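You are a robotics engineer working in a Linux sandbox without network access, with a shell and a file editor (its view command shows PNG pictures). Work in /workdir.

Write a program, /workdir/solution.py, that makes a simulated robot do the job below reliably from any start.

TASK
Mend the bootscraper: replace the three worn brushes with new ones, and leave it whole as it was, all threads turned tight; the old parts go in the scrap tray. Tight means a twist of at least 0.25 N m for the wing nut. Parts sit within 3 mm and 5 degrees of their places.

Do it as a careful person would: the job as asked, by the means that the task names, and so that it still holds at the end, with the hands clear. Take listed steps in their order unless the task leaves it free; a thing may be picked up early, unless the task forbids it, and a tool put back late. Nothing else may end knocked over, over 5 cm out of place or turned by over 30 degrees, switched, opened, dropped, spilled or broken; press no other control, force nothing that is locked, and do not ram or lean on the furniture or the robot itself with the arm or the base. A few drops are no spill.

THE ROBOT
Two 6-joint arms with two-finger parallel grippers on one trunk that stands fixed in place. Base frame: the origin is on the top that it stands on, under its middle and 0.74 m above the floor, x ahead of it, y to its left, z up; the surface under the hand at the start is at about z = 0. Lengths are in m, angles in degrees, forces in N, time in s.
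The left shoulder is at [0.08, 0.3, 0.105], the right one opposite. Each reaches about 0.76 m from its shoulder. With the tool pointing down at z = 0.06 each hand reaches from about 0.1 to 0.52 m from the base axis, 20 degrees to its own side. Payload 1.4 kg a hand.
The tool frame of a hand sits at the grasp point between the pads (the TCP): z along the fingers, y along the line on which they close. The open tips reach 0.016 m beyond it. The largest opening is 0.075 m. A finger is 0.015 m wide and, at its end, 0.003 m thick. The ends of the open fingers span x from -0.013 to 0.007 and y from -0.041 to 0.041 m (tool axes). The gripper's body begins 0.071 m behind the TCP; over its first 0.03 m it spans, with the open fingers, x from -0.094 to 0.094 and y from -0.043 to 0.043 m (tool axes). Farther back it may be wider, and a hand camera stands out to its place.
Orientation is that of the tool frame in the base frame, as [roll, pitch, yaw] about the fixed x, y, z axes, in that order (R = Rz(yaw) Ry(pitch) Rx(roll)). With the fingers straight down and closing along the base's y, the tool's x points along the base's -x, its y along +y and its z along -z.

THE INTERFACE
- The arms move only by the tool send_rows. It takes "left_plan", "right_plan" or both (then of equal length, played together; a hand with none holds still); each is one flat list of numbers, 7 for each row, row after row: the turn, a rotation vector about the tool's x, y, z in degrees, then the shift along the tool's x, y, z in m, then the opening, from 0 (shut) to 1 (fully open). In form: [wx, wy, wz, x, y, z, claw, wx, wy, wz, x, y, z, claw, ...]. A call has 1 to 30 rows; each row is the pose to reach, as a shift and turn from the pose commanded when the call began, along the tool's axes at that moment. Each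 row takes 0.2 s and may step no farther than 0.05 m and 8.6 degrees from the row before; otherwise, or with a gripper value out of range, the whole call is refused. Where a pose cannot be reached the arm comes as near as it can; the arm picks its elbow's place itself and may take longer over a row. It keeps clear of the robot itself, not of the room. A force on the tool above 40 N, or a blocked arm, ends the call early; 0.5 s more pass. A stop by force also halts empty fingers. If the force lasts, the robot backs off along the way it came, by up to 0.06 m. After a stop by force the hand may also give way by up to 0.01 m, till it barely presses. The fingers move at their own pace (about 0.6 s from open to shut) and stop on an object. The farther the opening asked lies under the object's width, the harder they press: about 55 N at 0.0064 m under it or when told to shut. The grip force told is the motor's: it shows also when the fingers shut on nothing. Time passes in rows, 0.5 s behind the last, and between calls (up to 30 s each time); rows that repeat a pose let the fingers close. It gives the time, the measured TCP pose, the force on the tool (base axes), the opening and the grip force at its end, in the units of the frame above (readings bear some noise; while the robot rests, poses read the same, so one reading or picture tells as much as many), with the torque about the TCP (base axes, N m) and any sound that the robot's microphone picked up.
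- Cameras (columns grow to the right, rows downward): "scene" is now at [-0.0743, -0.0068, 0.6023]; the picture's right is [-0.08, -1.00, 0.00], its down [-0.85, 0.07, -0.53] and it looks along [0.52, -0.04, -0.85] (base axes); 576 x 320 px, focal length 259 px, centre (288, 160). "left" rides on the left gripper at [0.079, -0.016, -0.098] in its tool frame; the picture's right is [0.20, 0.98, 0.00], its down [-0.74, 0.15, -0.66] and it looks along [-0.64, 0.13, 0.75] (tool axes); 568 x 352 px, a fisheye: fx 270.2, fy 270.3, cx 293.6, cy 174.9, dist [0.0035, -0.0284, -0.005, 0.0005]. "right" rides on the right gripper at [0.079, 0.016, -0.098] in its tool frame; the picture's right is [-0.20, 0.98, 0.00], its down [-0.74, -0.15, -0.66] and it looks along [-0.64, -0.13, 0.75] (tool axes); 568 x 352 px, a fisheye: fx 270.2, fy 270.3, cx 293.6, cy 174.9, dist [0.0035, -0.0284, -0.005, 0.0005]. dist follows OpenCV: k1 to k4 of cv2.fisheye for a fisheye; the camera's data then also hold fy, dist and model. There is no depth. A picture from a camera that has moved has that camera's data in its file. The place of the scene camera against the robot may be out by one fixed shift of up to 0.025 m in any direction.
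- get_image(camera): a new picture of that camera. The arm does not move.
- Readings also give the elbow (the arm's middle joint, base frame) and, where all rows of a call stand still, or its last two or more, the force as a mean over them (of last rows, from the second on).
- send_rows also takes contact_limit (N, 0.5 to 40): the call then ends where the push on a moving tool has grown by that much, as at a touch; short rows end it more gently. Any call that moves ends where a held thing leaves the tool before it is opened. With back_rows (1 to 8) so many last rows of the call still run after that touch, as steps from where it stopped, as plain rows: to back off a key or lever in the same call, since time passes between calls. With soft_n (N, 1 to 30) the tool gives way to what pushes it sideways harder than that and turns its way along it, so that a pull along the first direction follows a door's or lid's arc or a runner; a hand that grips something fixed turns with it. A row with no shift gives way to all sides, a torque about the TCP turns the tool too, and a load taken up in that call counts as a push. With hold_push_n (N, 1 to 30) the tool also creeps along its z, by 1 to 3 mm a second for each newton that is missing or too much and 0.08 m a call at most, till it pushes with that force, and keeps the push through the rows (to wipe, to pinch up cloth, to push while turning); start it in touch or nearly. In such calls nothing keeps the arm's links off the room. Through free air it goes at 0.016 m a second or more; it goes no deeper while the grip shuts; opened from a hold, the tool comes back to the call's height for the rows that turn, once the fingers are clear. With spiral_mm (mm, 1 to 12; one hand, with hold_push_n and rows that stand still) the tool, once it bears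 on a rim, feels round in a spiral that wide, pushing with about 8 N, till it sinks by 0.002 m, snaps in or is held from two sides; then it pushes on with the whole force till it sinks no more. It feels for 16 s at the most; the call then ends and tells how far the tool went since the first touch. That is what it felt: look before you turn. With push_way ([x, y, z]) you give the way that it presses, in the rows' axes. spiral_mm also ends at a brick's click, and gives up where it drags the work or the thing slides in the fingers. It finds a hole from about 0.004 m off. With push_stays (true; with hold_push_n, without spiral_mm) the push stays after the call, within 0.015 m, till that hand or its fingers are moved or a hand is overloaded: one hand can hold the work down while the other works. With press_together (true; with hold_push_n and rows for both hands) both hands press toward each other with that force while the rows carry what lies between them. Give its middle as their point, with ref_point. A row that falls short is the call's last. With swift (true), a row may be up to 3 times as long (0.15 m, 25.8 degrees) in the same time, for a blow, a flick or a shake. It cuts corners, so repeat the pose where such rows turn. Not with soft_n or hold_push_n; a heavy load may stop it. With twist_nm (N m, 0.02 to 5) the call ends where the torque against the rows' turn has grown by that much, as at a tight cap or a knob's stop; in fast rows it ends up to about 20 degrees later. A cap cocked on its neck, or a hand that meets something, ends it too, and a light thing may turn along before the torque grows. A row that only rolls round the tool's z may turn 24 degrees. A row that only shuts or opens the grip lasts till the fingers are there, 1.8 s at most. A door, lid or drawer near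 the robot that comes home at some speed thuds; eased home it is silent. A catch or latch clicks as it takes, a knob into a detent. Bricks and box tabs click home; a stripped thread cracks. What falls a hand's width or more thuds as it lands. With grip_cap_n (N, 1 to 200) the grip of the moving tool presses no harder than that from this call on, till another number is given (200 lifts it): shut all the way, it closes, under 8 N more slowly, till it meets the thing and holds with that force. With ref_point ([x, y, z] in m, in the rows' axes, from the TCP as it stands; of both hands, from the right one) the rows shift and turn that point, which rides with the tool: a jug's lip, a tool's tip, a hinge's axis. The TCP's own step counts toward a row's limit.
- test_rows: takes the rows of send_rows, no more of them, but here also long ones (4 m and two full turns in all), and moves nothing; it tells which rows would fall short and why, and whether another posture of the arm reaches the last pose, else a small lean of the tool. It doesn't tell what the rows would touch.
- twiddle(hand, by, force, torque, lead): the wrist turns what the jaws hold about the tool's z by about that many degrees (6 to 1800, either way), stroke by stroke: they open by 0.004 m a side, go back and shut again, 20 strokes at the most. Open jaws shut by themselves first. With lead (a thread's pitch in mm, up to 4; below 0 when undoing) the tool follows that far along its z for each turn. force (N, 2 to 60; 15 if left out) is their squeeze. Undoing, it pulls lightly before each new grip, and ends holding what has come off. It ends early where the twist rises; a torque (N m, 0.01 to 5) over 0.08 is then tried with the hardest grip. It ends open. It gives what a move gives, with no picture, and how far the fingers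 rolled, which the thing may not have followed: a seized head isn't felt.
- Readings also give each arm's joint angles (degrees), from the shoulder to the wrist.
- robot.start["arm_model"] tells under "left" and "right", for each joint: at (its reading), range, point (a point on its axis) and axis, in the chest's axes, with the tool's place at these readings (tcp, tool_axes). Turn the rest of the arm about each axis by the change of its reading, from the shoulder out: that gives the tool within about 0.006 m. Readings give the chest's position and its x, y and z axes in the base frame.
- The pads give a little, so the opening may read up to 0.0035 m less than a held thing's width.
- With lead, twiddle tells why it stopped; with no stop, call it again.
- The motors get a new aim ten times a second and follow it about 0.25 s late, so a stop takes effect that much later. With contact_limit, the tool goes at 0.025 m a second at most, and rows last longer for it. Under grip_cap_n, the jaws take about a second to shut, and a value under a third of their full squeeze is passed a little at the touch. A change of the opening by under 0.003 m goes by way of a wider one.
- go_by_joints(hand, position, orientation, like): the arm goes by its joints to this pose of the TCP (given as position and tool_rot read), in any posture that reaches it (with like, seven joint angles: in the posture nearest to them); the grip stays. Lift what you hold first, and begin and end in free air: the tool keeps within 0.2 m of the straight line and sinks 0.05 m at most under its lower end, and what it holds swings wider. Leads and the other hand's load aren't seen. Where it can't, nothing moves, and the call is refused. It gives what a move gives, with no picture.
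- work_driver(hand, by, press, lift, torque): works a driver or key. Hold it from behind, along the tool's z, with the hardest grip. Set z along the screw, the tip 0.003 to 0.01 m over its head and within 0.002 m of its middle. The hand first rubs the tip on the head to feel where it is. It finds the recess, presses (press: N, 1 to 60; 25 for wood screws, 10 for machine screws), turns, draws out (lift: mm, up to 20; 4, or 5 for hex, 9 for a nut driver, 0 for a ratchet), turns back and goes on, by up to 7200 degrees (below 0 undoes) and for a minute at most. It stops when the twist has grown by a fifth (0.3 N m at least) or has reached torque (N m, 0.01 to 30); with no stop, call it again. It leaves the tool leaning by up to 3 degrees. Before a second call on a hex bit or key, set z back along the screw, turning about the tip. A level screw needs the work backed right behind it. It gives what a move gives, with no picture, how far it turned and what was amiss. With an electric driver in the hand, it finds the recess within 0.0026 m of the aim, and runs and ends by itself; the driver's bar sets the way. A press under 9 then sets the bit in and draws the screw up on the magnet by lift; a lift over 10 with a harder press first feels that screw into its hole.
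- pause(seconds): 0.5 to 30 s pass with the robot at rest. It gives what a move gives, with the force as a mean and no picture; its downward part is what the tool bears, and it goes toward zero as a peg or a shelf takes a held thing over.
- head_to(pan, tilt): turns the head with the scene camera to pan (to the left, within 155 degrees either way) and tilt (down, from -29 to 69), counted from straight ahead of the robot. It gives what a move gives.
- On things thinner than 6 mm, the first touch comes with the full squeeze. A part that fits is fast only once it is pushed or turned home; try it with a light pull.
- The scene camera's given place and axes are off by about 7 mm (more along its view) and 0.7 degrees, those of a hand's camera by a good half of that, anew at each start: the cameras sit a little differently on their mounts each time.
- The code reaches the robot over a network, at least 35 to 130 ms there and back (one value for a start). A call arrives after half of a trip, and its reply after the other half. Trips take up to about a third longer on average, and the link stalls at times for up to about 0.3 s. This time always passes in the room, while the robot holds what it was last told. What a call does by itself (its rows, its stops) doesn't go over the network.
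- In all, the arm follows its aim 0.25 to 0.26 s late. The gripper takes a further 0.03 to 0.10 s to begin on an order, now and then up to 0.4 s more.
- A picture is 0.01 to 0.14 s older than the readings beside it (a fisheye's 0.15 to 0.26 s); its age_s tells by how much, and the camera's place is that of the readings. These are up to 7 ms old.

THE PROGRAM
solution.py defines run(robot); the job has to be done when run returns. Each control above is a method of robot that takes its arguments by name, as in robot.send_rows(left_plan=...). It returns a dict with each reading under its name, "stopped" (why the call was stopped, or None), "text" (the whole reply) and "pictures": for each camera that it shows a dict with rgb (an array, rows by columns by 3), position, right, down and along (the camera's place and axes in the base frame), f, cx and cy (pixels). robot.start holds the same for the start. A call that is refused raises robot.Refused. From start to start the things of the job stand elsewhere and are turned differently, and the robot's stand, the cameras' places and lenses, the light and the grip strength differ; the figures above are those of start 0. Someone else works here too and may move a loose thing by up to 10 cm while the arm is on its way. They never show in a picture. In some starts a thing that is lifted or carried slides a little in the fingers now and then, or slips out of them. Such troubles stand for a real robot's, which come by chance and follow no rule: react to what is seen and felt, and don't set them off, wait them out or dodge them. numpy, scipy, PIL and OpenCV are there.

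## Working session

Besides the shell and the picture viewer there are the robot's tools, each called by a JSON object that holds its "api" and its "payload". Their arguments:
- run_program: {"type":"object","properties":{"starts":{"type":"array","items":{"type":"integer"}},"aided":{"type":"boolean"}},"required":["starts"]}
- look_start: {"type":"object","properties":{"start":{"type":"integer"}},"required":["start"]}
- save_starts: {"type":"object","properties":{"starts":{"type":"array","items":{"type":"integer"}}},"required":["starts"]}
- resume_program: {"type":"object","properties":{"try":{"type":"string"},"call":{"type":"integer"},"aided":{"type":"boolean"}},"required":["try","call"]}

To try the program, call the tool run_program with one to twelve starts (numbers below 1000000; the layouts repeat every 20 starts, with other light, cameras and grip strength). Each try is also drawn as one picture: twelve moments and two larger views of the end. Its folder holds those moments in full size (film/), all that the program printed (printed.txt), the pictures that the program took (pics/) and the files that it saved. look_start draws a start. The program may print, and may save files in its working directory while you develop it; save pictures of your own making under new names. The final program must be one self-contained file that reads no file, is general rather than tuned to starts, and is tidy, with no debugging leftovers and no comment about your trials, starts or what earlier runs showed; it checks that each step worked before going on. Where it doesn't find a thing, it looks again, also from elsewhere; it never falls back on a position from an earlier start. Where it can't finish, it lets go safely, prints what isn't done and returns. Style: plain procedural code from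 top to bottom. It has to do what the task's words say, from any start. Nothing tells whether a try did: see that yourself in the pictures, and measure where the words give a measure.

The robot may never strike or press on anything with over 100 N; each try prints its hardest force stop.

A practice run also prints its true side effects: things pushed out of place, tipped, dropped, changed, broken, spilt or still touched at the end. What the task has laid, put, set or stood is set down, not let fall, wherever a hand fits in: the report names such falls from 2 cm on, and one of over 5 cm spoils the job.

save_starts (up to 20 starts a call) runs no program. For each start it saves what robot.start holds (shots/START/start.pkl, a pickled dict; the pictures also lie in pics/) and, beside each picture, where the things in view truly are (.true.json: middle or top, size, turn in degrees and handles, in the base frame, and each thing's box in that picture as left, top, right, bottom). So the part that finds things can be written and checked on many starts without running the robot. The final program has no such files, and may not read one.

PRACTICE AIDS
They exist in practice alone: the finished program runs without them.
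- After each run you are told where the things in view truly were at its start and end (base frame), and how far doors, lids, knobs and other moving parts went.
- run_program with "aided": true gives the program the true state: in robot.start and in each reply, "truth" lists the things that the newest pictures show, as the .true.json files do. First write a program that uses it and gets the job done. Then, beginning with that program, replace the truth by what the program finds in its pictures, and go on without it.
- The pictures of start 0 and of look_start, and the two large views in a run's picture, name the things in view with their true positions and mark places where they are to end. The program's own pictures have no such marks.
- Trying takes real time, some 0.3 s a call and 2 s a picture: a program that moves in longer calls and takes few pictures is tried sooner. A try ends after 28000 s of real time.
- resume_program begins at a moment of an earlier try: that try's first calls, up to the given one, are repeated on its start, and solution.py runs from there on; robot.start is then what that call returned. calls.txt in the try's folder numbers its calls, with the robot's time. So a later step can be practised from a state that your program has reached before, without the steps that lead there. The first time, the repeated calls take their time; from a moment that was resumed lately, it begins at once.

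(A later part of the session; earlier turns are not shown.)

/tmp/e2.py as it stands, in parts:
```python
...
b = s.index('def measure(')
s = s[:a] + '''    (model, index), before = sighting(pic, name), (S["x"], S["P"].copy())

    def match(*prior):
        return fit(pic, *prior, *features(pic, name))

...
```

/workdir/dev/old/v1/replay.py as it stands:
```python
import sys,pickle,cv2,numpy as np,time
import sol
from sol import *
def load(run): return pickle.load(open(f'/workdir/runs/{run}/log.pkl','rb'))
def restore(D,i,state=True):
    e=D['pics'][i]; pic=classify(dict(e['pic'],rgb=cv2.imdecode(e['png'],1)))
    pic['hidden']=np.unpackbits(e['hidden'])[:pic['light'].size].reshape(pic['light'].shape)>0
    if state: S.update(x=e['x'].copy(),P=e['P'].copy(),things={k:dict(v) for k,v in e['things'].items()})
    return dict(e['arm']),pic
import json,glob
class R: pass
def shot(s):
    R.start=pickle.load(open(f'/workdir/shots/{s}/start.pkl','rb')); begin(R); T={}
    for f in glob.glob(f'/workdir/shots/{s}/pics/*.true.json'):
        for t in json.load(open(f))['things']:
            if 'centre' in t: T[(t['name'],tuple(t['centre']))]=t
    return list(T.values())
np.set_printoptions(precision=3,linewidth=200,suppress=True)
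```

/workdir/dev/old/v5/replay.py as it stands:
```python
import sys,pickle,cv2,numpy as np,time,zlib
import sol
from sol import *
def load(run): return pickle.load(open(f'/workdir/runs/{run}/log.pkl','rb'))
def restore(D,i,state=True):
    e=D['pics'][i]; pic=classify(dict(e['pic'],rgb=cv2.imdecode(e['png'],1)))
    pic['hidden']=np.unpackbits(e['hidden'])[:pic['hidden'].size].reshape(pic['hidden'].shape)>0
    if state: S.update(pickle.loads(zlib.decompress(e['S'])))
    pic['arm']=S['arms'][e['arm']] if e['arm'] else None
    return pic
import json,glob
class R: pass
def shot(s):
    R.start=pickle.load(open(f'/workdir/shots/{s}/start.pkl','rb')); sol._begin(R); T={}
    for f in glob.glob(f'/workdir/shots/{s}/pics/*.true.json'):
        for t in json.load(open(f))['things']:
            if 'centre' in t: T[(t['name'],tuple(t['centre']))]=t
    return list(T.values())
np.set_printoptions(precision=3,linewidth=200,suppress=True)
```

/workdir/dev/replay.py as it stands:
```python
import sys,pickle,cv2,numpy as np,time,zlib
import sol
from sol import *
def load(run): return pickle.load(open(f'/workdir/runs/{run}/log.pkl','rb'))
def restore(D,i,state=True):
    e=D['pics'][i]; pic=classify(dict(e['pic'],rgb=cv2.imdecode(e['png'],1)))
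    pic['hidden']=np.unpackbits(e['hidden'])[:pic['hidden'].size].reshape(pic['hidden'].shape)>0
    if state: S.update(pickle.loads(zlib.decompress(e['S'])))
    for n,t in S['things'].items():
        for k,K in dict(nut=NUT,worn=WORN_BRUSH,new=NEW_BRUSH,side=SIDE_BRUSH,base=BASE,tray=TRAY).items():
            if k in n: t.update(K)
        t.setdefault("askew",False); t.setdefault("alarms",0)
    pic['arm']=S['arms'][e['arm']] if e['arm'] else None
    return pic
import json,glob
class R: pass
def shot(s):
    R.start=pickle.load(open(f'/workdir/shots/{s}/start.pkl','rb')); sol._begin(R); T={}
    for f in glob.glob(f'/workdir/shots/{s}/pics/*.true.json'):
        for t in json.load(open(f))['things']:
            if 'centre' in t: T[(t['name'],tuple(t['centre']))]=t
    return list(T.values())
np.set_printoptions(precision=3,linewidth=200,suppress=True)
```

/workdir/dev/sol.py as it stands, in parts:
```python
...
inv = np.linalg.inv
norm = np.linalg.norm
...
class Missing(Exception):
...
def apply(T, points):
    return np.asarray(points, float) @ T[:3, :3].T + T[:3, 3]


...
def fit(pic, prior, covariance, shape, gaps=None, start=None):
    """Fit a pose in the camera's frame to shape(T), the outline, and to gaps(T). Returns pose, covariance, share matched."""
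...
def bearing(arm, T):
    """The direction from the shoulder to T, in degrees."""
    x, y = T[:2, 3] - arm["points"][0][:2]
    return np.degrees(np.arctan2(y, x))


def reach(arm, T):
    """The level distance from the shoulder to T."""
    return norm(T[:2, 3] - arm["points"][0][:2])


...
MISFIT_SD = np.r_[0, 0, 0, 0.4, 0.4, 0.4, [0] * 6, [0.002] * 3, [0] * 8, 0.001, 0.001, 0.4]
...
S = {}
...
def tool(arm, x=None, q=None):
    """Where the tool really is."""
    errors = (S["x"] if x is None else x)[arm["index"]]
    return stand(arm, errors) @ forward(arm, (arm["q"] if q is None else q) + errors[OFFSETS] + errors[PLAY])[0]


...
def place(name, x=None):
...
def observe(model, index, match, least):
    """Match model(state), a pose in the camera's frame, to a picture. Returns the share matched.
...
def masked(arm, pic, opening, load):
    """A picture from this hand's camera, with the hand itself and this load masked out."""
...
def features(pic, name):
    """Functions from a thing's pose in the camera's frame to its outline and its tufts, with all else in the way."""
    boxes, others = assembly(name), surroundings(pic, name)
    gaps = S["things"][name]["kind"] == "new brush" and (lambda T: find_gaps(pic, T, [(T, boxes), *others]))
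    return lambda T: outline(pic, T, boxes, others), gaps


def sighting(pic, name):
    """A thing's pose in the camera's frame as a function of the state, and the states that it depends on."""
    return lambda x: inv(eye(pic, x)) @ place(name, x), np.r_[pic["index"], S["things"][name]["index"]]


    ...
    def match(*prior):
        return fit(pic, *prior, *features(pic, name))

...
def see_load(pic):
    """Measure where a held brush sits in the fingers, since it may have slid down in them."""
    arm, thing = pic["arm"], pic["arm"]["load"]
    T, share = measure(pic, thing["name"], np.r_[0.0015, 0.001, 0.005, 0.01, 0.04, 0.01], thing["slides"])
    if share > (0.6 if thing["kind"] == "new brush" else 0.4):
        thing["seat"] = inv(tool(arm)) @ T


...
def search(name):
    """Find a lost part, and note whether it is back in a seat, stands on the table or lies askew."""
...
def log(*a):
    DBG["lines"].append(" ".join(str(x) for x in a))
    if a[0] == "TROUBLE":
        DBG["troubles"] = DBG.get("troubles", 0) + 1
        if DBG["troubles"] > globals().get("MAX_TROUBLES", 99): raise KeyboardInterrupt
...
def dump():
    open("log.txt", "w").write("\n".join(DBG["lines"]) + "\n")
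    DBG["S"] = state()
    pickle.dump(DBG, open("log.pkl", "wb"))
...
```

```bash
cd /workdir/dev; cat > t_sideput.py <<'EOF'
import re,glob,sys,numpy as np
np.set_printoptions(precision=1,suppress=True)
for r in sorted(glob.glob('../runs/'+sys.argv[1])):
    L=open(r+'/log.txt').read().split('\n')
    for k,l in enumerate(L):
        if l.startswith('STEP') and "side brush', 'base" in l:
            j=next((j for j in range(k,len(L)) if L[j].startswith('  sunk')),None)
            if j is None: continue
            e2=next(j for j in range(k,len(L)) if L[j].startswith('  short'))
            ts=[x for x in L[k:j] if 'TRUE' in x and 'side' in x]; mv=[x for x in L[k:j] if re.match(r't\d',x)][-2]
            f=lambda x:[np.array(v.split(),float) for v in re.findall(r'est-true \[([^\]]*)\]',x)]
            e=f(ts[-1]); e=e[0]-np.r_[e[1],0] if len(e)>1 else e[0]
            yaw=float(re.search(r'yaw (\S+)',mv).group(1)); c,s=np.cos(np.radians(yaw)),np.sin(np.radians(yaw))
            print(r[-7:],l.split()[5][2],mv.split()[2],'yaw %4.0f'%yaw,'x/y/up',e,re.search(r'\] (\S+ \S+) est-true [^\]]*\] (\S+)',ts[-1]).groups(),[x.split()[1] for x in L[k:e2+1] if x.startswith(('  sunk','  short'))],[x.split('brush')[1][:62] for x in L[k:j] if x.startswith('  measure')][-1:])
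EOF
python3 t_sideput.py '01[78]*'; cd ../runs; n=$(grep -n "STEP 14" 018_start62/log.txt | cut -d: -f1); sed -n "$n,$((n+70))p" 018_start62/log.txt | grep -A12 "sunk" | grep -v "TEST" | cut -c1-170 | head -14
```

```text
start23 l l yaw    0 x/y/up [0.  0.1 0. ] ('90.0 1', '-89.8') ['15.0', '-0.5'] [" ['0.60', '0.60', '0.60'] [0. 0. 0.] [0.  0.1 0.1] sd [0.7 0.8"]
start23 r l yaw    0 x/y/up [ 0.   0.  -0.2] ('-90.0 0', '-89.3') ['16.4', '-0.6'] [" ['0.69', '0.69', '0.69'] [-0.1 -0.1 -0.1] [ 0.1 -0.   0. ] sd"]
start24 l l yaw    0 x/y/up [ 0.  -1.  -0.4] ('90.0 1', '-89.9') ['0.0', '15.8', '-0.2'] [" ['0.45', '0.44', '0.44'] [-0.  -0.   0.2] [ 0.  -0.1 -0.1] sd"]
start24 r l yaw    0 x/y/up [-0.9  0.7  0.2] ('-90.0 1', '-89.6') ['17.9', '0.1'] [" ['0.71', '0.71', '0.71'] [-0.   0.1 -0.2] [ 0.2  0.  -0. ] sd"]
start32 l l yaw   -0 x/y/up [ 0.2 -0.7 -1.1] ('90.0 1', '90.0') ['0.9', '16.1', '-0.6'] [" ['0.68', '0.68', '0.68'] [-0.1  0.1  0.1] [ 0. -0. -0.] sd [0"]
start32 r l yaw    0 x/y/up [ 0.  -0.2  0.8] ('-90.0 1', '-89.6') ['17.4', '0.2'] [" ['0.70', '0.71', '0.70'] [-0.2 -0.   0. ] [ 0.   0.1 -0. ] sd"]
start37 l l yaw   -0 x/y/up [0.  0.9 1.6] ('90.0 1', '-90.0') ['15.4', '0.2'] [" ['0.98', '0.98', '0.98'] [ 0.1  0.1 -0.1] [-0.1 -0.  -0.1] sd"]
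start37 r r yaw    0 x/y/up [ 0.9 -0.8 -0.6] ('-90.0 1', '89.8') ['1.4', '15.3', '-0.4'] [" ['0.84', '0.84', '0.84'] [-0.  -0.1  0.3] [0.  0.3 0.1] sd [0"]
start47 l l yaw   -0 x/y/up [-0.3  1.2  0.9] ('90.0 1', '89.8') ['16.9', '1.5'] [" ['0.55', '0.55', '0.55'] [ 0.2  0.2 -0. ] [-0.1 -0.2 -0. ] sd"]
start47 r r yaw   -0 x/y/up [ 0.4 -0.6 -0.8] ('-90.0 1', '89.4') ['17.3', '-0.8'] [" ['0.78', '0.78', '0.78'] [0.  0.  0.1] [ 0.   0.2 -0. ] sd [0"]
start48 l l yaw   -4 x/y/up [-0.3  0.   0.1] ('86.0 1', '-89.8') ['14.1', '-0.0'] [" ['0.77', '0.77', '0.77'] [ 0.4  0.3 -0.5] [-0.1 -0.1 -0.1] sd"]
start48 r l yaw   -4 x/y/up [-0.4 -0.1 -0.4] ('-94.0 0', '-90.0') ['16.0', '-0.8'] [" ['0.66', '0.66', '0.66'] [-0.2 -0.  -0.1] [0.1 0.1 0. ] sd [0"]
start55 l r yaw    0 x/y/up [-1.2 -0.7  5.2] ('90.0 1', '-89.9') ['17.0', '3.4'] [" ['0.81', '0.81', '0.81'] [ 0.5 -0.  -0.1] [ 0.   0.1 -0. ] sd"]
start55 r r yaw    0 x/y/up [ 0.4  0.9 -0.9] ('-90.0 1', '90.0') ['2.2', '13.4', '-1.6'] [" ['0.98', '0.98', '0.98'] [0.3 0.1 0. ] [ 0. -0.  0.] sd [0.8 "]
start60 l r yaw   -0 x/y/up [-1.7 -0.1  4.2] ('90.0 0', '89.5') ['17.3', '3.1'] [" ['0.64', '0.64', '0.64'] [-0.   0.   0.1] [-0.  -0.1  0. ] sd"]
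start60 r r yaw    0 x/y/up [-2.1 -0.6  1.5] ('-90.0 0', '89.9') ['17.1', '0.6'] [" ['0.96', '0.96', '0.94'] [-0.   0.1 -0.3] [-0.1  0.1  0.1] sd"]
start61 l r yaw   -0 x/y/up [-0.7 -1.6  3. ] ('90.0 0', '89.7') ['-1.5', '-1.5', '-1.9', '-1.5', '-1.0', '18.6', '1.4'] [" ['0.66', '0.66', '0.66'] [ 0.3 -0.  -0.1] [ 0.  -0.2  0.1] sd"]
start61 r r yaw    1 x/y/up [-0.6  0.2  1.1] ('-89.0 0', '89.4') ['16.2', '-0.9'] [" ['0.91', '0.91', '0.91'] [-0.2  0.1 -0.2] [-0.  -0.1 -0.1] sd"]
start62 l l yaw   -0 x/y/up [0.  0.2 1.1] ('90.0 0', '-89.9') ['17.1', '0.4'] [" ['0.77', '0.80', '0.78'] [-0.   0.2 -0. ] [-0. -0.  0.] sd [0"]
start62 r r yaw    1 x/y/up [-1.8 -1.9  0.6] ('-89.0 1', '89.2') ['17.3', '10.7'] [" ['0.87', '0.87', '0.87'] [-0.9 -0.3  0.5] [ 0.1 -0.5 -0.2] sd"]
start66 l r yaw   -0 x/y/up [-0.6 -1.6  2.2] ('90.0 0', '89.8') ['18.2', '0.4'] [" ['0.62', '0.62', '0.62'] [ 0.3 -0.1 -0.2] [ 0.  -0.1 -0. ] sd"]
start66 r r yaw    0 x/y/up [-0.6 -0.1  2.5] ('-90.0 1', '89.7') ['15.2', '1.9'] [" ['0.74', '0.75', '0.75'] [0.  0.  0.1] [ 0.1 -0.   0. ] sd [0"]
start68 l l yaw    0 x/y/up [-0.7 -0.7  0.3] ('90.0 0', '-89.7') ['14.0', '0.5'] [" ['0.83', '0.83', '0.84'] [-0.1  0.1  0. ] [0. 0. 0.] sd [0.7 "]
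start68 r l yaw    0 x/y/up [ 0.8  1.4 -0.6] ('-90.0 1', '-89.7') ['15.8', '-0.2'] [" ['0.77', '0.77', '0.77'] [-0.2  0.  -0.1] [ 0.1  0.  -0. ] sd"]
start69 l l yaw    0 x/y/up [0.3 2.6 1.6] ('90.0 1', '-89.8') ['-0.2', '17.1', '-0.1'] [" ['0.61', '0.61', '0.61'] [-0.1 -0.   0.1] [-0.   0.  -0.1] sd"]
start69 r r yaw    1 x/y/up [-1.6 -0.1  0.5] ('-89.0 1', '89.6') ['15.6', '-1.1'] [" ['0.78', '0.78', '0.78'] [-1.3 -0.2  0.4] [ 0.1 -0.7 -0.3] sd"]
start74 l r yaw    0 x/y/up [-0.5 -1.9  2.9] ('90.0 0', '89.9') ['17.2', '0.9'] [" ['0.81', '0.81', '0.81'] [ 0.  -0.  -0.2] [ 0.  0. -0.] sd [0"]
start74 r r yaw    0 x/y/up [ 0.2 -1.7 -0.3] ('-90.0 1', '-89.7') ['15.0', '-0.5'] [" ['0.97', '0.97', '0.97'] [ 0.3  0.1 -0.1] [-0. -0.  0.] sd [0"]
start78 l l yaw   -1 x/y/up [-0.2 -0.1 -0.3] ('90.0 2', '89.6') ['14.8', '-0.9'] [" ['0.58', '0.58', '0.58'] [-0.1  0.1  0. ] [0.  0.1 0.1] sd [0"]
start78 r r yaw    1 x/y/up [ 1.  -0.8 -2.1] ('-90.0 2', '-89.9') ['3.2', '18.1', '-3.1'] [" ['0.81', '0.79', '0.83'] [-0.1 -0.   0.1] [0.1 0.1 0. ] sd [0"]
start79 l r yaw   -0 x/y/up [-1.6 -0.2  4.7] ('90.0 0', '89.5') ['-3.2', '-3.0', '-3.0', '-3.1', '16.1', '2.9'] [" ['0.62', '0.62', '0.62'] [ 0.3 -0.  -0.1] [ 0.   0.1 -0.1] sd"]
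  sunk 17.3
t864 c578 r [377.2 -93.4  80.3] yaw 0.5 z [15.2 -0.4] lag [-0.3 -0.8 -1.   2.3  0.9 -0.2] F [1.8 1.  6.7] Mz -0.04 gap 55.7 59.4   
    off [-2.5 -2.7  6.5] [-0.7  0.1 -0.2]
t866 c579 r [377.4 -94.4  79.6] yaw 1.0 z [15.4 -0.3] lag [ 0.7 -1.8 -2.6  2.9  0.9  0.3] F [ 0.5  2.3 12.1] Mz -0.12 gap 55.7 60.4   
    off [-2.3 -1.2 10.7] [-0.7 -0.1  0.3]
      TRUE right side brush [385. -94.  65.] -89.0 1 est-true [-1.2 -0.2 -0.3] 89.6 base [0.385, -0.008] -90.0 est-true [0.6 0.7]
  short 10.7
PHOTO 80 right
  measure right side brush ['0.85', '0.85', '0.85'] [ 0.3 -0.   0.2] [ 0.  -0.4  0.1] sd [0.7 0.7 0.7]
t869 c582 r [377.7 -94.3 170.2] yaw 0.6 z [15.  -0.1] lag [ 0.5 -0.3  1.4 -0.3  0.6 -0.3] F [-4.1 -2.2 -5.8] Mz -0.02 gap 55.7 59.2   
    off [-2.  -1.1 -0.7] [-0.4  0.3 -0. ]
TROUBLE the right side brush did not go down into its place
  lookouts 73 [('5.5', array([  -0., -140.,   40.]), 30), ('5.6', array([-120., -140.,   40.]), 0)]
```

```bash
cd /workdir/dev; cat > t_close.py <<'EOF'
from replay import *
import glob,os
def cases(pat):
  for r in sorted(glob.glob('/workdir/runs/'+pat)):
    D=load(os.path.basename(r)); L=D['lines']; idx=[]
    for k,l in enumerate(L):
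        if l.startswith('PHOTO'): last=int(l.split()[1]); fresh=True
        if l.startswith('STEP'): step=l; seen=False
        if l.startswith('  lookouts'): prev=None
        if l.startswith(('  sunk','  short')) and ("'base'" in step or 'put_on' in step) and not seen and 'see base' in ''.join(L[k-22:k]): idx.append(last); seen=True
    for i in idx: yield r[-7:],D,i
def prep(D,i):
    pic=restore(D,i); arm=pic['arm']
    if arm['load'] and arm['load']['slides']: see_load(pic)
    return masked(arm,pic,arm['gap'],arm['load']),arm
def err(D,i,arm):
    name=arm['load']['name']; key={"new": "green", "wor": "worn"}.get(name[:3], "wing" if "nut" in name else "black")
    c=apply(place(name),{"green": (0, 0, .019), "wing": (0, 0, .011), "black": (0, -.016, .032)}[key]); tr=D['pics'][i]['truth']
    t=min([t for t in tr if t['name'].startswith(key)],key=lambda t:norm(c-t['centre'])); b=[t for t in tr if t['name'].startswith('boots')][0]
    return 1000*(apply(inv(place('base')),c)-(np.array(t['centre'])-[*b['centre'][:2],0]))
if __name__=='__main__':
  np.set_printoptions(precision=1,sign=' ',floatmode='fixed'); rows=[]
  for r,D,i in cases(sys.argv[1]):
    try:
        pic,arm=prep(D,i)
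        if not arm['load']: continue
        x,P=S['x'].copy(),S['P'].copy(); out=[err(D,i,arm)]; sh=[]
    except (IndexError,ValueError): continue
    for k in 0,1,2:
        S['x'],S['P']=x.copy(),P.copy(); model,index=sighting(pic,'base'); S['P'][index,index]+=(k*MISFIT_SD)**2
        sh.append(round(observe(model,index,lambda *p:fit(pic,*p,*features(pic,'base')),.5),2)); out.append(err(D,i,arm))
    T=tool(arm); rows.append((r,arm['name'][0],arm['load']['kind'][:4],round(bearing(arm,T)),round(reach(arm,T),2),np.array(out),sh))
  pickle.dump(rows,open('/tmp/close.pkl','wb'))
  for kind in 'nut','side','new ':
    for a in 'lr':
      for far in 0,1:
        E=np.array([x[5] for x in rows if x[2]==kind and x[1]==a and (abs(x[3])>40)==far])
        if len(E): print(kind,a,'across' if far else 'ahead ',len(E),'mean',*E.mean(0),'sd',*E.std(0))
EOF
python3 t_close.py '01[78]*'
```

```text
nut l ahead  10 mean [-1.9 -0.2  0.2] [-1.8 -0.2  0.1] [-1.6 -0.1  0.6] [-1.6  0.0  0.6] sd [ 3.5  0.9  1.0] [ 3.4  0.8  1.0] [ 3.5  0.9  1.3] [ 3.6  0.9  1.3]
nut l across 3 mean [-1.8  1.3  0.2] [-2.1  1.2  0.5] [-3.0  1.4  1.9] [-2.8  1.5  2.1] sd [ 0.4  0.6  0.1] [ 0.5  0.7  0.2] [ 0.7  0.8  0.2] [ 0.7  0.8  0.3]
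nut r ahead  9 mean [-1.4 -0.6  0.1] [-1.4 -0.7  0.1] [-1.2 -0.8  0.3] [-1.1 -0.7  0.3] sd [ 0.6  0.5  1.0] [ 0.6  0.5  1.0] [ 0.5  0.5  1.0] [ 0.6  0.5  1.0]
nut r across 8 mean [-2.1 -1.5  3.1] [-1.7 -2.5  2.1] [-1.7 -2.4  1.5] [-1.7 -2.3  1.4] sd [ 0.8  1.3  0.8] [ 0.6  1.4  0.6] [ 0.7  1.5  0.7] [ 0.7  1.5  0.7]
side l ahead  10 mean [-0.4  0.5  0.0] [-0.4  0.1  0.1] [-0.3 -0.1  0.3] [-0.2 -0.1  0.4] sd [ 2.6  0.8  0.5] [ 2.5  0.9  0.5] [ 2.3  0.9  0.5] [ 2.3  0.9  0.5]
side l across 5 mean [-1.0 -0.1  0.5] [-1.0  0.2  0.4] [-1.2  0.5  0.4] [-1.1  0.5  0.4] sd [ 0.4  1.1  0.8] [ 0.4  1.2  0.6] [ 0.5  1.1  0.7] [ 0.6  1.1  0.8]
side r ahead  11 mean [-0.5 -1.0  0.2] [-0.6 -1.0  0.1] [-0.7 -1.0  0.2] [-0.6 -0.9  0.2] sd [ 1.3  1.1  1.6] [ 1.3  1.1  1.6] [ 1.3  1.0  1.6] [ 1.3  1.0  1.6]
side r across 5 mean [-1.7 -0.9  3.1] [-1.6 -1.1  3.2] [-1.4 -1.1  3.4] [-1.4 -1.1  3.5] sd [ 0.5  0.6  1.4] [ 0.6  0.8  1.2] [ 0.7  1.0  1.0] [ 0.7  1.1  1.1]
new  l ahead  14 mean [-0.0  0.7 -1.2] [ 0.0  0.7 -1.2] [ 0.3  0.5 -0.7] [ 0.5 -0.1 -0.0] sd [ 0.5  4.5  0.8] [ 0.5  4.5  0.8] [ 0.6  4.6  1.0] [ 0.8  2.7  1.0]
new  l across 20 mean [-0.1 -0.0  0.5] [ 0.4  0.1  0.4] [ 0.8 -0.2  0.5] [ 0.7 -0.4  0.5] sd [ 1.1  1.4  1.4] [ 1.0  1.4  1.4] [ 0.5  1.4  1.2] [ 0.4  1.3  1.1]
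new  r ahead  16 mean [-0.0  0.1 -0.2] [ 0.1 -0.2 -0.5] [ 0.4  0.5 -0.9] [ 0.4  0.8 -0.9] sd [ 0.8  0.9  1.4] [ 0.5  0.7  1.0] [ 0.4  0.9  0.7] [ 0.4  1.1  0.8]
```

```bash
cd /workdir/dev; wc -l a_geom.py b_vision.py c_parts.py c_arm.py d_track.py e_move.py f_find.py f_search.py g_handle.py h_job.py x5.py z_debug.py; cat build.sh; cat x5.py; nproc
```

```text
    93 a_geom.py
   317 b_vision.py
    53 c_parts.py
    82 c_arm.py
   258 d_track.py
   340 e_move.py
   183 f_find.py
   197 f_search.py
   386 g_handle.py
   188 h_job.py
     2 x5.py
    77 z_debug.py
  2176 total
#!/bin/bash
cd /workdir/dev; cat a_geom.py b_vision.py c_parts.py c_arm.py d_track.py e_move.py f_find.py f_search.py g_handle.py h_job.py "$@" z_debug.py > ../solution.py; cp ../solution.py sol.py; python3 -c "import sol"
MAX_TROUBLES=14
MAX_TIME=1900
2
```

```bash
cd /workdir/dev; cat g_handle.py
```

```text
# ---------------------------------------------------------------- picking up and setting down

def frame(host):
    return place(host) if host else np.eye(4)


def nearer_arm(T):
    return min(S["arms"].values(), key=lambda arm: reach(arm, T))


def may_work(arm, T, slack=0.0):
    """Whether T is on this arm's side, or not too far across in front of the mast."""
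    return arm is nearer_arm(T) or abs(bearing(arm, T)) < 71 + slack and reach(arm, T) < 0.6


def over_base(T):
    return bool(np.all(np.abs(apply(inv(place("base")), T[:3, 3])[:2]) < (0.11, 0.14)))


def ways_round(thing, seats):
    return [seat @ turn(z=yaw) for seat in seats for yaw in range(0, 360, thing["period"])]


def grip_pose(kind, x, yaw, lean):
    """The tool's pose on a part, with the ends of the pads at the part's gripping height."""
    pads = shift(y=kind["middle"]) @ turn(z=yaw) @ down(x, 0, kind["height"] + 0.00006 * lean, 0, lean)
    return pads @ shift(0.001, 0, -0.011)


def way_in(thing, T, G):
    """The poses of a tool that holds a part by G, from the mouth of the part's seat down to T."""
    pivot = turn(z=180 * (G[0, 0] > 0)) @ shift(0.092, 0.02) if thing["period"] == 180 else np.eye(4)
    return [T @ pivot @ shift(x / 1000, y / 1000, z / 1000) @ turn(x=-roll, y=pitch) @ inv(pivot) @ G
            for x, y, z, roll, pitch in thing["way_in"]]


def fits(arm, thing, T, G, on_base, room=0.003):
    """With what ease the hand, holding a part at T by G, reaches into its seat and out; 0 if it lacks reach or room."""
    poses = [T @ G] + on_base * [shift(z=thing["entry"] + 0.008) @ T @ G, *way_in(thing, T, G)[:1]]
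    if within_reach(arm, poses) and clearance(poses[:1], hand_points(thing["opening"]))[0] > room:
        return min(ease(arm, poses), 3.3)
    return 0


def can_descend(arm, T):
    return allowed(arm, [shift(z=0.06) @ T, T, shift(y=-0.012 * arm["side"]) @ T])


def choose_grip(name, host, seats):
    """A hand, its pose on the thing and its sideways tilt; if there is one, such that it also reaches a seat."""
    thing, T = S["things"][name], place(name)
    ends = [frame(host) @ seat for seat in seats]
    arms = [arm for arm in S["arms"].values() if may_work(arm, T, 3)]
    arms.sort(key=lambda arm: max(reach(arm, end) for end in [T, *ends]))
    offsets = np.roll(thing["offsets"], -(thing["misses"] // 2))
    grips = [(grip_pose(thing, x, yaw, lean), tilt) for lean in thing["leans"] for x in offsets for yaw in (0, 180)
             for tilt in ((0,) if thing["host"] else (0, 5, -5, 10, -10, 14, -14))]
    risks = [round(100 * intrusion([T @ tilted(G, tilt)], BODY)[0] + abs(tilt) / 5) for G, tilt in grips]
    for risk in sorted(set(risks)):
        choices = []
        for G, tilt, arm in ((*grips[k], arm) for k in np.flatnonzero(np.equal(risks, risk)) for arm in arms):
            here = fits(arm, thing, T, tilted(G, tilt), over_base(T))
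            if here:
                steep = G[2, 2] < -0.92 + 0.06 * (thing["period"] == 360)
                there = max(fits(arm, thing, end, G, host == "base") if steep else 0 for end in ends) if ends else here
                choices.append((-min(here, there) - here / 100, len(choices), arm, G, tilt))
        for _, _, arm, G, tilt in sorted(choices):
            if can_descend(arm, T @ tilted(G, tilt)):
                return arm, G, tilt
    for arm in S["arms"].values():
        go_home(arm)
    thing["askew"] = thing["misses"] > 1
    raise Trouble("no hand can take hold of the %s" % name)


def tilted(G, tilt):
    return shift(z=0.0004 * abs(tilt)) @ G @ turn(x=tilt)


def take_hold(arm, name, G):
    """Note that the hand holds this thing. The pads square it up; the rest is as it was measured."""
    thing = S["things"][name]
    off = unnudge(inv(place(name) @ G) @ tool(arm)) * [1, 0, 1, 0, 1, 0]
    thing.update(host=arm["name"], seat=inv(G @ nudge(off)), misses=0)
    arm.update({"load": thing, "held gap": arm["gap"]})


def close_on(arm, name, G, width, play=0.004, force=200, step=0.015, press=0.0):
    """Bring the open fingers to their pose on a part, and close them on it."""
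    note_truth(name)  #D
    goal = place(name) @ G
    if not go(arm, goal, step=step, press=press) and apart(tool(arm), goal)[0] > 0.004:
        go(arm, goal, press=press)
    x, y, z = (tool(arm) - goal)[:3, 3]
    if norm([x, y, max(z, 0)]) > 0.002 + play:
        raise Trouble("the fingers did not get down beside the %s" % name)
    grip(arm, 0, force)
    if not holds(arm, width - 0.001, play):
        raise Trouble("the fingers did not close on the %s" % name)


def pick_up(arm, name, G, tilt):
    thing, T = S["things"][name], place(name)
    host, seat, grasp, entry = thing["host"], thing["seat"], tilted(G, tilt), thing["entry"] * over_base(T)
    opening = next((wide for wide in (OPEN, 0.062) if clearance([T @ grasp], hand_points(wide))[0] > 0.008), 0)
    find(arm, host or name, T @ grasp, OPEN)
    travel(arm, shift(z=thing["hover"]) @ place(name) @ grasp, max(opening, thing["opening"]))
    if host or thing["marks"]:
        check_place(arm, host or name)
    close_on(arm, name, grasp, thing["width"])
    take_hold(arm, name, G)
    note_truth(name)  #D
    lift(arm, entry)
    if thing["kind"] == "side brush" and host:
        held = thing["seat"]
        photo(arm)
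        if apart(held, thing["seat"])[0] > 0.01:
            set_down(arm, host, seat, False)
            raise Trouble("the %s slid in the fingers" % name)
    if doorway(arm, tool(arm)) is not None:
        go(arm, doorway(arm, tool(arm)))
    note_truth(name)  #D


def doorway(arm, T):
    """If the load is hemmed in above T, as between the studs: the pose a step nearer where it is free."""
    nearer = T @ shift(y=-0.04 * np.sign(T[0, 1]))
    room = clearance([shift(z=0.02) @ P for P in (T, nearer)], bulk(arm, arm["gap"]))
    return nearer if room[0] < 0.01 < room[1] else None


def lift(arm, entry):
    above = shift(z=entry + 0.015) @ tool(arm)
    go(arm, above, step=0.012)
    if tool(arm)[2, 3] < above[2, 3] - 0.012:
        name = arm["load"]["name"]
        go(arm, tool(arm))
        lose_track(name)
        raise Trouble("the %s does not come up" % name)


def free_spots(kind, arms, reserved=(), ample=0.05):
    """Poses on the table with room for a thing, best first: off to one hand's side, or handy for both."""
    spots = [shift(x, y) @ turn(z=yaw) for x in np.arange(0.02, 0.45, 0.02) for y in np.arange(-0.7, 0.71, 0.02)
             if all(0.18 < reach(arm, shift(x, y)) < 0.42 and may_work(arm, shift(x, y)) for arm in arms)
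             for yaw in (0, 45, 90, 135)]
    room = clearance(spots, cloud(kind["boxes"], 0.025), [*reserved, (place("base"), LEAFLET)])
    cost = -4 * np.minimum(room, ample)
    for k, T in enumerate(spots):
        far = max(reach(arm, T) for arm in arms)
        cost[k] += far + abs(T[0, 0]) / 20 - min(T[0, 3], 0.16) if len(arms) > 1 else 0.4 * abs(far - 0.24) + 0.5 * max(0.2 - abs(T[1, 3]), 0)
    return [spots[k] for k in np.argsort(cost) if room[k] > 0.022]


def parking(arm, relay):
    """Where to put the held thing for now. Room is kept for handing brushes over and for the side brushes."""
    thing, both, reserved = arm["load"], list(S["arms"].values()), []
    if not relay:
        reserved = [(T, [box((-0.1, 0.1), (-0.032, 0.032), (0, 0.04), DARK)]) for T in free_spots(NEW_BRUSH, both)[:1]]
        for name in hosted("base") if thing["kind"] == "nut" else []:
            if name.endswith("side brush"):
                reserved += [(T, SIDE_BRUSH["boxes"]) for T in free_spots(SIDE_BRUSH, [nearer_arm(place(name))], reserved)[:1]]
    users = both if relay else [arm]
    for arms, kept, room in (users, reserved, 0.02), (users, reserved, 0.008), (users, [], 0.008), ([arm], [], 0.003):
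        for T in free_spots(thing, arms, kept)[:200]:
            for way in T, T @ turn(z=180):
                if fits(arm, thing, way, inv(thing["seat"]), False, room) and can_descend(arm, way @ inv(thing["seat"])):
                    log("  PARK", thing["name"], (1000 * way[:2, 3]).round(), "room", room)  #D
                    return way
    raise Missing("there is no room on the table for the %s" % thing["name"])


ROUND_STUD = [(0, 0)] + [(r * np.cos(a), r * np.sin(a)) for r in (0.002, 0.004) for a in rad(range(0, 360, 60))]


def feel_way(arm, goal, entry, depth, shifts):
    """Lower a part to this depth under the mouth of its place, trying these shifts. Returns the one that let it in."""
    for dx, dy in shifts:
        go(arm, shift(dx, dy, entry + 0.005) @ goal, step=0.008)
        note_truth(arm["load"]["name"])  #D
        go(arm, shift(dx, dy, entry - depth) @ goal, step=max(depth / 3, 0.005), press=1)
        log("  sunk %.1f" % (1000 * (goal[2, 3] + entry - tool(arm)[2, 3])))  #D
        if tool(arm)[2, 3] < goal[2, 3] + entry - max(0.6 * depth, depth - 0.008):
            return shift(dx, dy)
        go(arm, shift(dx, dy, entry + 0.012) @ goal)
    return None


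def approach(arm, host, seat):
    """Carry the held thing to just above its seat, and measure both anew."""
    thing = arm["load"]
    entry = thing["entry"] * (host == "base")
    if host:
        find(arm, host, shift(z=entry) @ frame(host) @ seat @ inv(thing["seat"]))
    above = shift(z=0.045 if host == "tray" else entry + 0.018) @ frame(host) @ seat
    door = doorway(arm, above @ inv(thing["seat"]))
    travel(arm, above @ inv(thing["seat"]) if door is None else door)
    if host == "base":
        check_place(arm, host)
    elif thing["slides"]:
        photo(arm)
    if door is not None:
        go(arm, shift(z=entry + 0.018) @ frame(host) @ seat @ inv(thing["seat"]), step=0.012)


def set_down(arm, host, seat, afresh=True):
    """Lower the held thing onto the table or into its seat till it bears there, and let go."""
    thing = arm["load"]
    if afresh:
        approach(arm, host, seat)
    T, G, entry = frame(host) @ seat, inv(thing["seat"]), thing["entry"] * (host == "base")
    note_truth(thing["name"])  #D
    if host == "tray":
        along = feel_way(arm, T @ G, 0.031, 0.031, np.outer([0, -0.013, 0.013], T[:2, 0]))
        T = T if along is None else along @ T
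    on_stud = entry and afresh and thing["kind"] != "new brush"
    if not on_stud or feel_way(arm, T @ G, entry, min(entry, 0.012), ROUND_STUD) is not None:
        if entry and thing["way_in"]:
            go(arm, *way_in(thing, T, G), step=0.006 if thing["kind"] == "new brush" else 0.01)
        go(arm, T @ G, step=0.01, press=4)
    note_truth(thing["name"])  #D
    log("  short %.1f" % (1000 * (tool(arm)[2, 3] - (T @ G)[2, 3])))  #D
    if thing["slides"] and tool(arm)[2, 3] > (T @ G)[2, 3] + 0.003:
        photo(arm)
    if place(thing["name"])[2, 3] > T[2, 3] + (0.004 if entry else 0.022):
        thing["misses"] += 1
        go(arm, shift(z=entry + 0.025) @ T @ G, step=0.012)
        raise Trouble("the %s did not go down into its place" % thing["name"])
    let_go(arm)
    if host:
        thing.update(host=host, seat=seat)
    note_truth(thing["name"])  #D
    go(arm, shift(z=thing["hover"]) @ tool(arm), step=0.015)
    if entry and thing["slides"]:
        check_seat(arm, thing["name"])
    note_truth(thing["name"])  #D


def check_seat(arm, name):
    """Make sure that a brush has stayed down and straight in its seat."""
    pic = photo(arm)
    see(pic, "base", 0.75)
    T, share = measure(pic, name, np.r_[0.003, 0.003, 0.005, 0.04, 0.04, 0.03])
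    distance, degrees = apart(T, place(name))
    if share > 0.7 and (distance > 0.006 or degrees > 5):
        lose_track(name)
        raise Trouble("the %s sits askew" % name)


def let_go(arm):
    """Stop pressing, then open the fingers a little."""
    thing, arm["load"] = arm["load"], None
    put(thing["name"], flat(place(thing["name"])), 0.003, 3)
    go(arm, shift(z=0.0005) @ tool(arm))
    grip(arm, thing["width"] + 0.012)


def wing_grip(roll, way):
    """The tool's pose on a nut's wing tips, this far round from its top; way 1 has the camera on the outside."""
    return shift(z=0.014) @ turn(x=roll) @ grip_pose(dict(middle=0, height=-0.003), 0, -90 * way * np.sign(roll), 0)


def other_grips(thing):
    """Poses of the tool on a part that lies any side up, and the width there; those nearest to its top come first."""
    for roll in 0, 90, -90, 180:
        y, z = apply(turn(x=-roll), corners_of(thing))[:, 1:].T
        y = y[z > z.max() - 0.015]
        face = dict(middle=(y.min() + y.max()) / 2, height=z.max() - 0.011)
        for lean, x in ((lean, x) for lean in (0, 15, 30) for x in np.array([0, 0.3, -0.3]) * size_of(thing)[2]):
            for yaw in 0, 180:
                yield turn(x=roll) @ grip_pose(face, x, yaw, lean), np.ptp(y)
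        if thing["kind"] == "nut" and not roll:
            yield from ((wing_grip(side * degrees, way), 0.04) for degrees in (60, 68, 45, 95, 80, 110, 125)
                        for side in (1, -1) for way in (1, -1))


def pick_up_askew(name):
    """Take hold of a part that lies askew, wherever the hand finds room; after misses, in other ways."""
    thing, T = S["things"][name], place(name)
    arms = sorted(S["arms"].values(), key=lambda arm: reach(arm, T))
    grips = [(*grip, tilt) for tilt in (0, 15, -15, 30, -30) for grip in other_grips(thing)]
    if thing["misses"] > 1:
        np.random.default_rng(thing["misses"]).shuffle(grips)
    for G, width, tilt in grips:
        poses = [shift(z=rise) @ T @ G @ turn(x=tilt) for rise in np.arange(0, 0.009, 0.001)]
        for opening in (min(width + 0.024, OPEN), min(width + 0.012, OPEN)) if poses[0][2, 2] < -0.5 else ():
            free = ((clearance(poses, hand_points(opening, 0.02), TABLE_TOP) > -0.001)
                    & (clearance(poses, hand_points(opening, 0), TABLE_TOP) > 0.003)
                    & (clearance(poses, BODY, TABLE_TOP) > 0.012))
            grasp = poses[free.argmax()]
            for arm in arms if free.any() else ():
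                if has_access(arm, grasp):
                    log("GRIP askew", name, arm["name"], "tool tilt %.0f on part %.0f" % (180 - tilt_of(grasp), 180 - tilt_of(G)), "opening %.0f" % (1000 * opening), "rise", free.argmax(), tilt)  #D
                    travel(arm, grasp @ shift(z=-0.04), opening)
                    close_on(arm, name, inv(T) @ grasp, width, 0.011, 14 if thing["kind"] == "nut" else 200, 0.005, 1)
                    return take_hold(arm, name, G)
    raise Missing("no hand can take hold of the %s where it lies" % name)


def has_access(arm, T):
    """Whether the hand gets to T and away again, along its fingers as well as upwards."""
    poses = [shift(z=0.04) @ T @ shift(z=-0.04), T @ shift(z=-0.04), T, shift(z=0.04) @ T]
    return not intrusion([T], BODY)[0] and within_reach(arm, poses) and allowed(arm, poses) and way_to(arm, poses[1])


def stand_up(arm):
    """Put the held part on the table as nearly upright as the hand can turn it, and let it settle.

    A nut that would fall back is laid flat instead, where the hand has room to take it by the wing tips."""
    thing, opening = arm["load"], min(arm["gap"] + 0.012, OPEN)
    spots = np.array([T @ turn(z=yaw) for T in free_spots(thing, [arm], (), 0.1)[:300] for yaw in (0, 180)])
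    points, nut = hand_points(opening), thing["kind"] == "nut"
    for roll in sorted([*range(-30, 31, 5), 90, -90] if nut else range(-180, 180, 5), key=abs):
        lie = shift(z=-apply(turn(x=roll), corners_of(thing))[:, 2].min()) @ turn(x=roll)
        grasp = lie @ inv(thing["seat"])
        if grasp[2, 2] > -0.3 or apply(grasp, points)[:, 2].min() < 0.001 or apply(grasp, BODY)[:, 2].min() < 0.015:
            continue
        grasps = [grasp] + [turn(z=yaw) @ lie @ wing_grip(-60 * np.sign(roll), 1)
                            for yaw in (-20, 20) if nut and abs(roll) == 90]
        room = np.min([clearance(spots @ G, np.r_[points, points - [0, 0, 0.04]]) for G in grasps], 0)
        both_ways = np.minimum(room.reshape(-1, 2).min(1), 0.015).repeat(2)
        for k in np.argsort(-both_ways - np.minimum(room, 0.03), kind="stable"):
            T, out = spots[k] @ grasp, rad(bearing(arm, spots[k]))
            if (room[k] > 0.008 and abs(T[:2, 2] @ [np.cos(out), np.sin(out)]) < 0.4
                    and within_reach(arm, spots[k] @ grasps) and all(has_access(arm, G) for G in spots[k] @ grasps)):
                log("STAND UP", thing["name"], "roll", roll, "tool tilt %.0f" % (180 - tilt_of(T)), (1000 * T[:3, 3]).round(), "room %.0f" % (1000 * room[k]))  #D
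                travel(arm, shift(z=0.03) @ T)
                go(arm, T, step=0.006, press=1)
                note_truth(thing["name"])  #D
                lose_track(thing["name"])
                go(arm, tool(arm))
                grip(arm, opening)
                update(S["robot"].pause(seconds=1.5))
                go(arm, T @ shift(z=-0.015), step=0.003)
                return go(arm, T @ shift(z=-0.04), shift(z=0.04) @ T @ shift(z=-0.04), step=0.015)
    raise Missing("there is no room on the table for the %s" % thing["name"])


def bring(name, host=None, seats=()):
    """Carry a part to one of these seats, or to a free spot; by way of the table if no hand reaches both ends."""
    thing = S["things"][name]
    seats = ways_round(thing, seats)
    for _ in range(16):
        try:
            if thing["lost"]:
                search(name)
            if thing["host"] not in SIDE:
                pick_up_askew(name) if thing["askew"] else pick_up(*choose_grip_logged(name, host, seats))
            arm = S["arms"][thing["host"]]
            if thing["askew"]:
                stand_up(arm)
                continue
            for seat in seats if thing["misses"] < 2 else ():
                if fits(arm, thing, frame(host) @ seat, inv(thing["seat"]), host == "base"):
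                    return set_down(arm, host, seat)
            set_down(arm, None, parking(arm, bool(seats) and not thing["misses"]))
            if not seats:
                return None
        except Trouble as trouble:
            if thing["host"] not in SIDE:
                thing["misses"] += 1
                if thing["askew"] or thing["misses"] > 3:
                    lose_track(name)
            recover(trouble)
    raise Missing("the %s could not be brought to its place" % name)


def choose_grip_logged(name, host, seats):
    arm, G, tilt = choose_grip(name, host, seats)
    log("GRIP", name, arm["name"], G[:3, 3].round(3), "lean %.0f" % np.degrees(np.arccos(-G[2, 2])), tilt)  #D
    return arm, name, G, tilt


def recover(trouble):
    """Free an empty hand that is down among the things."""
    print("Trying again:", trouble)
    log("TROUBLE", trouble)  #D
    doubt("base", 0.002, 0.7)
    for arm in S["arms"].values():
        if not arm["load"] and not arm["home"]:
            grip(arm, max(arm["gap"] + 0.01, 0.052))
            go(arm, shift(z=np.clip(0.1 - tool(arm)[2, 3], 0.025, 0.06)) @ tool(arm))
        if not arm["home"]:
            settle(arm)
```

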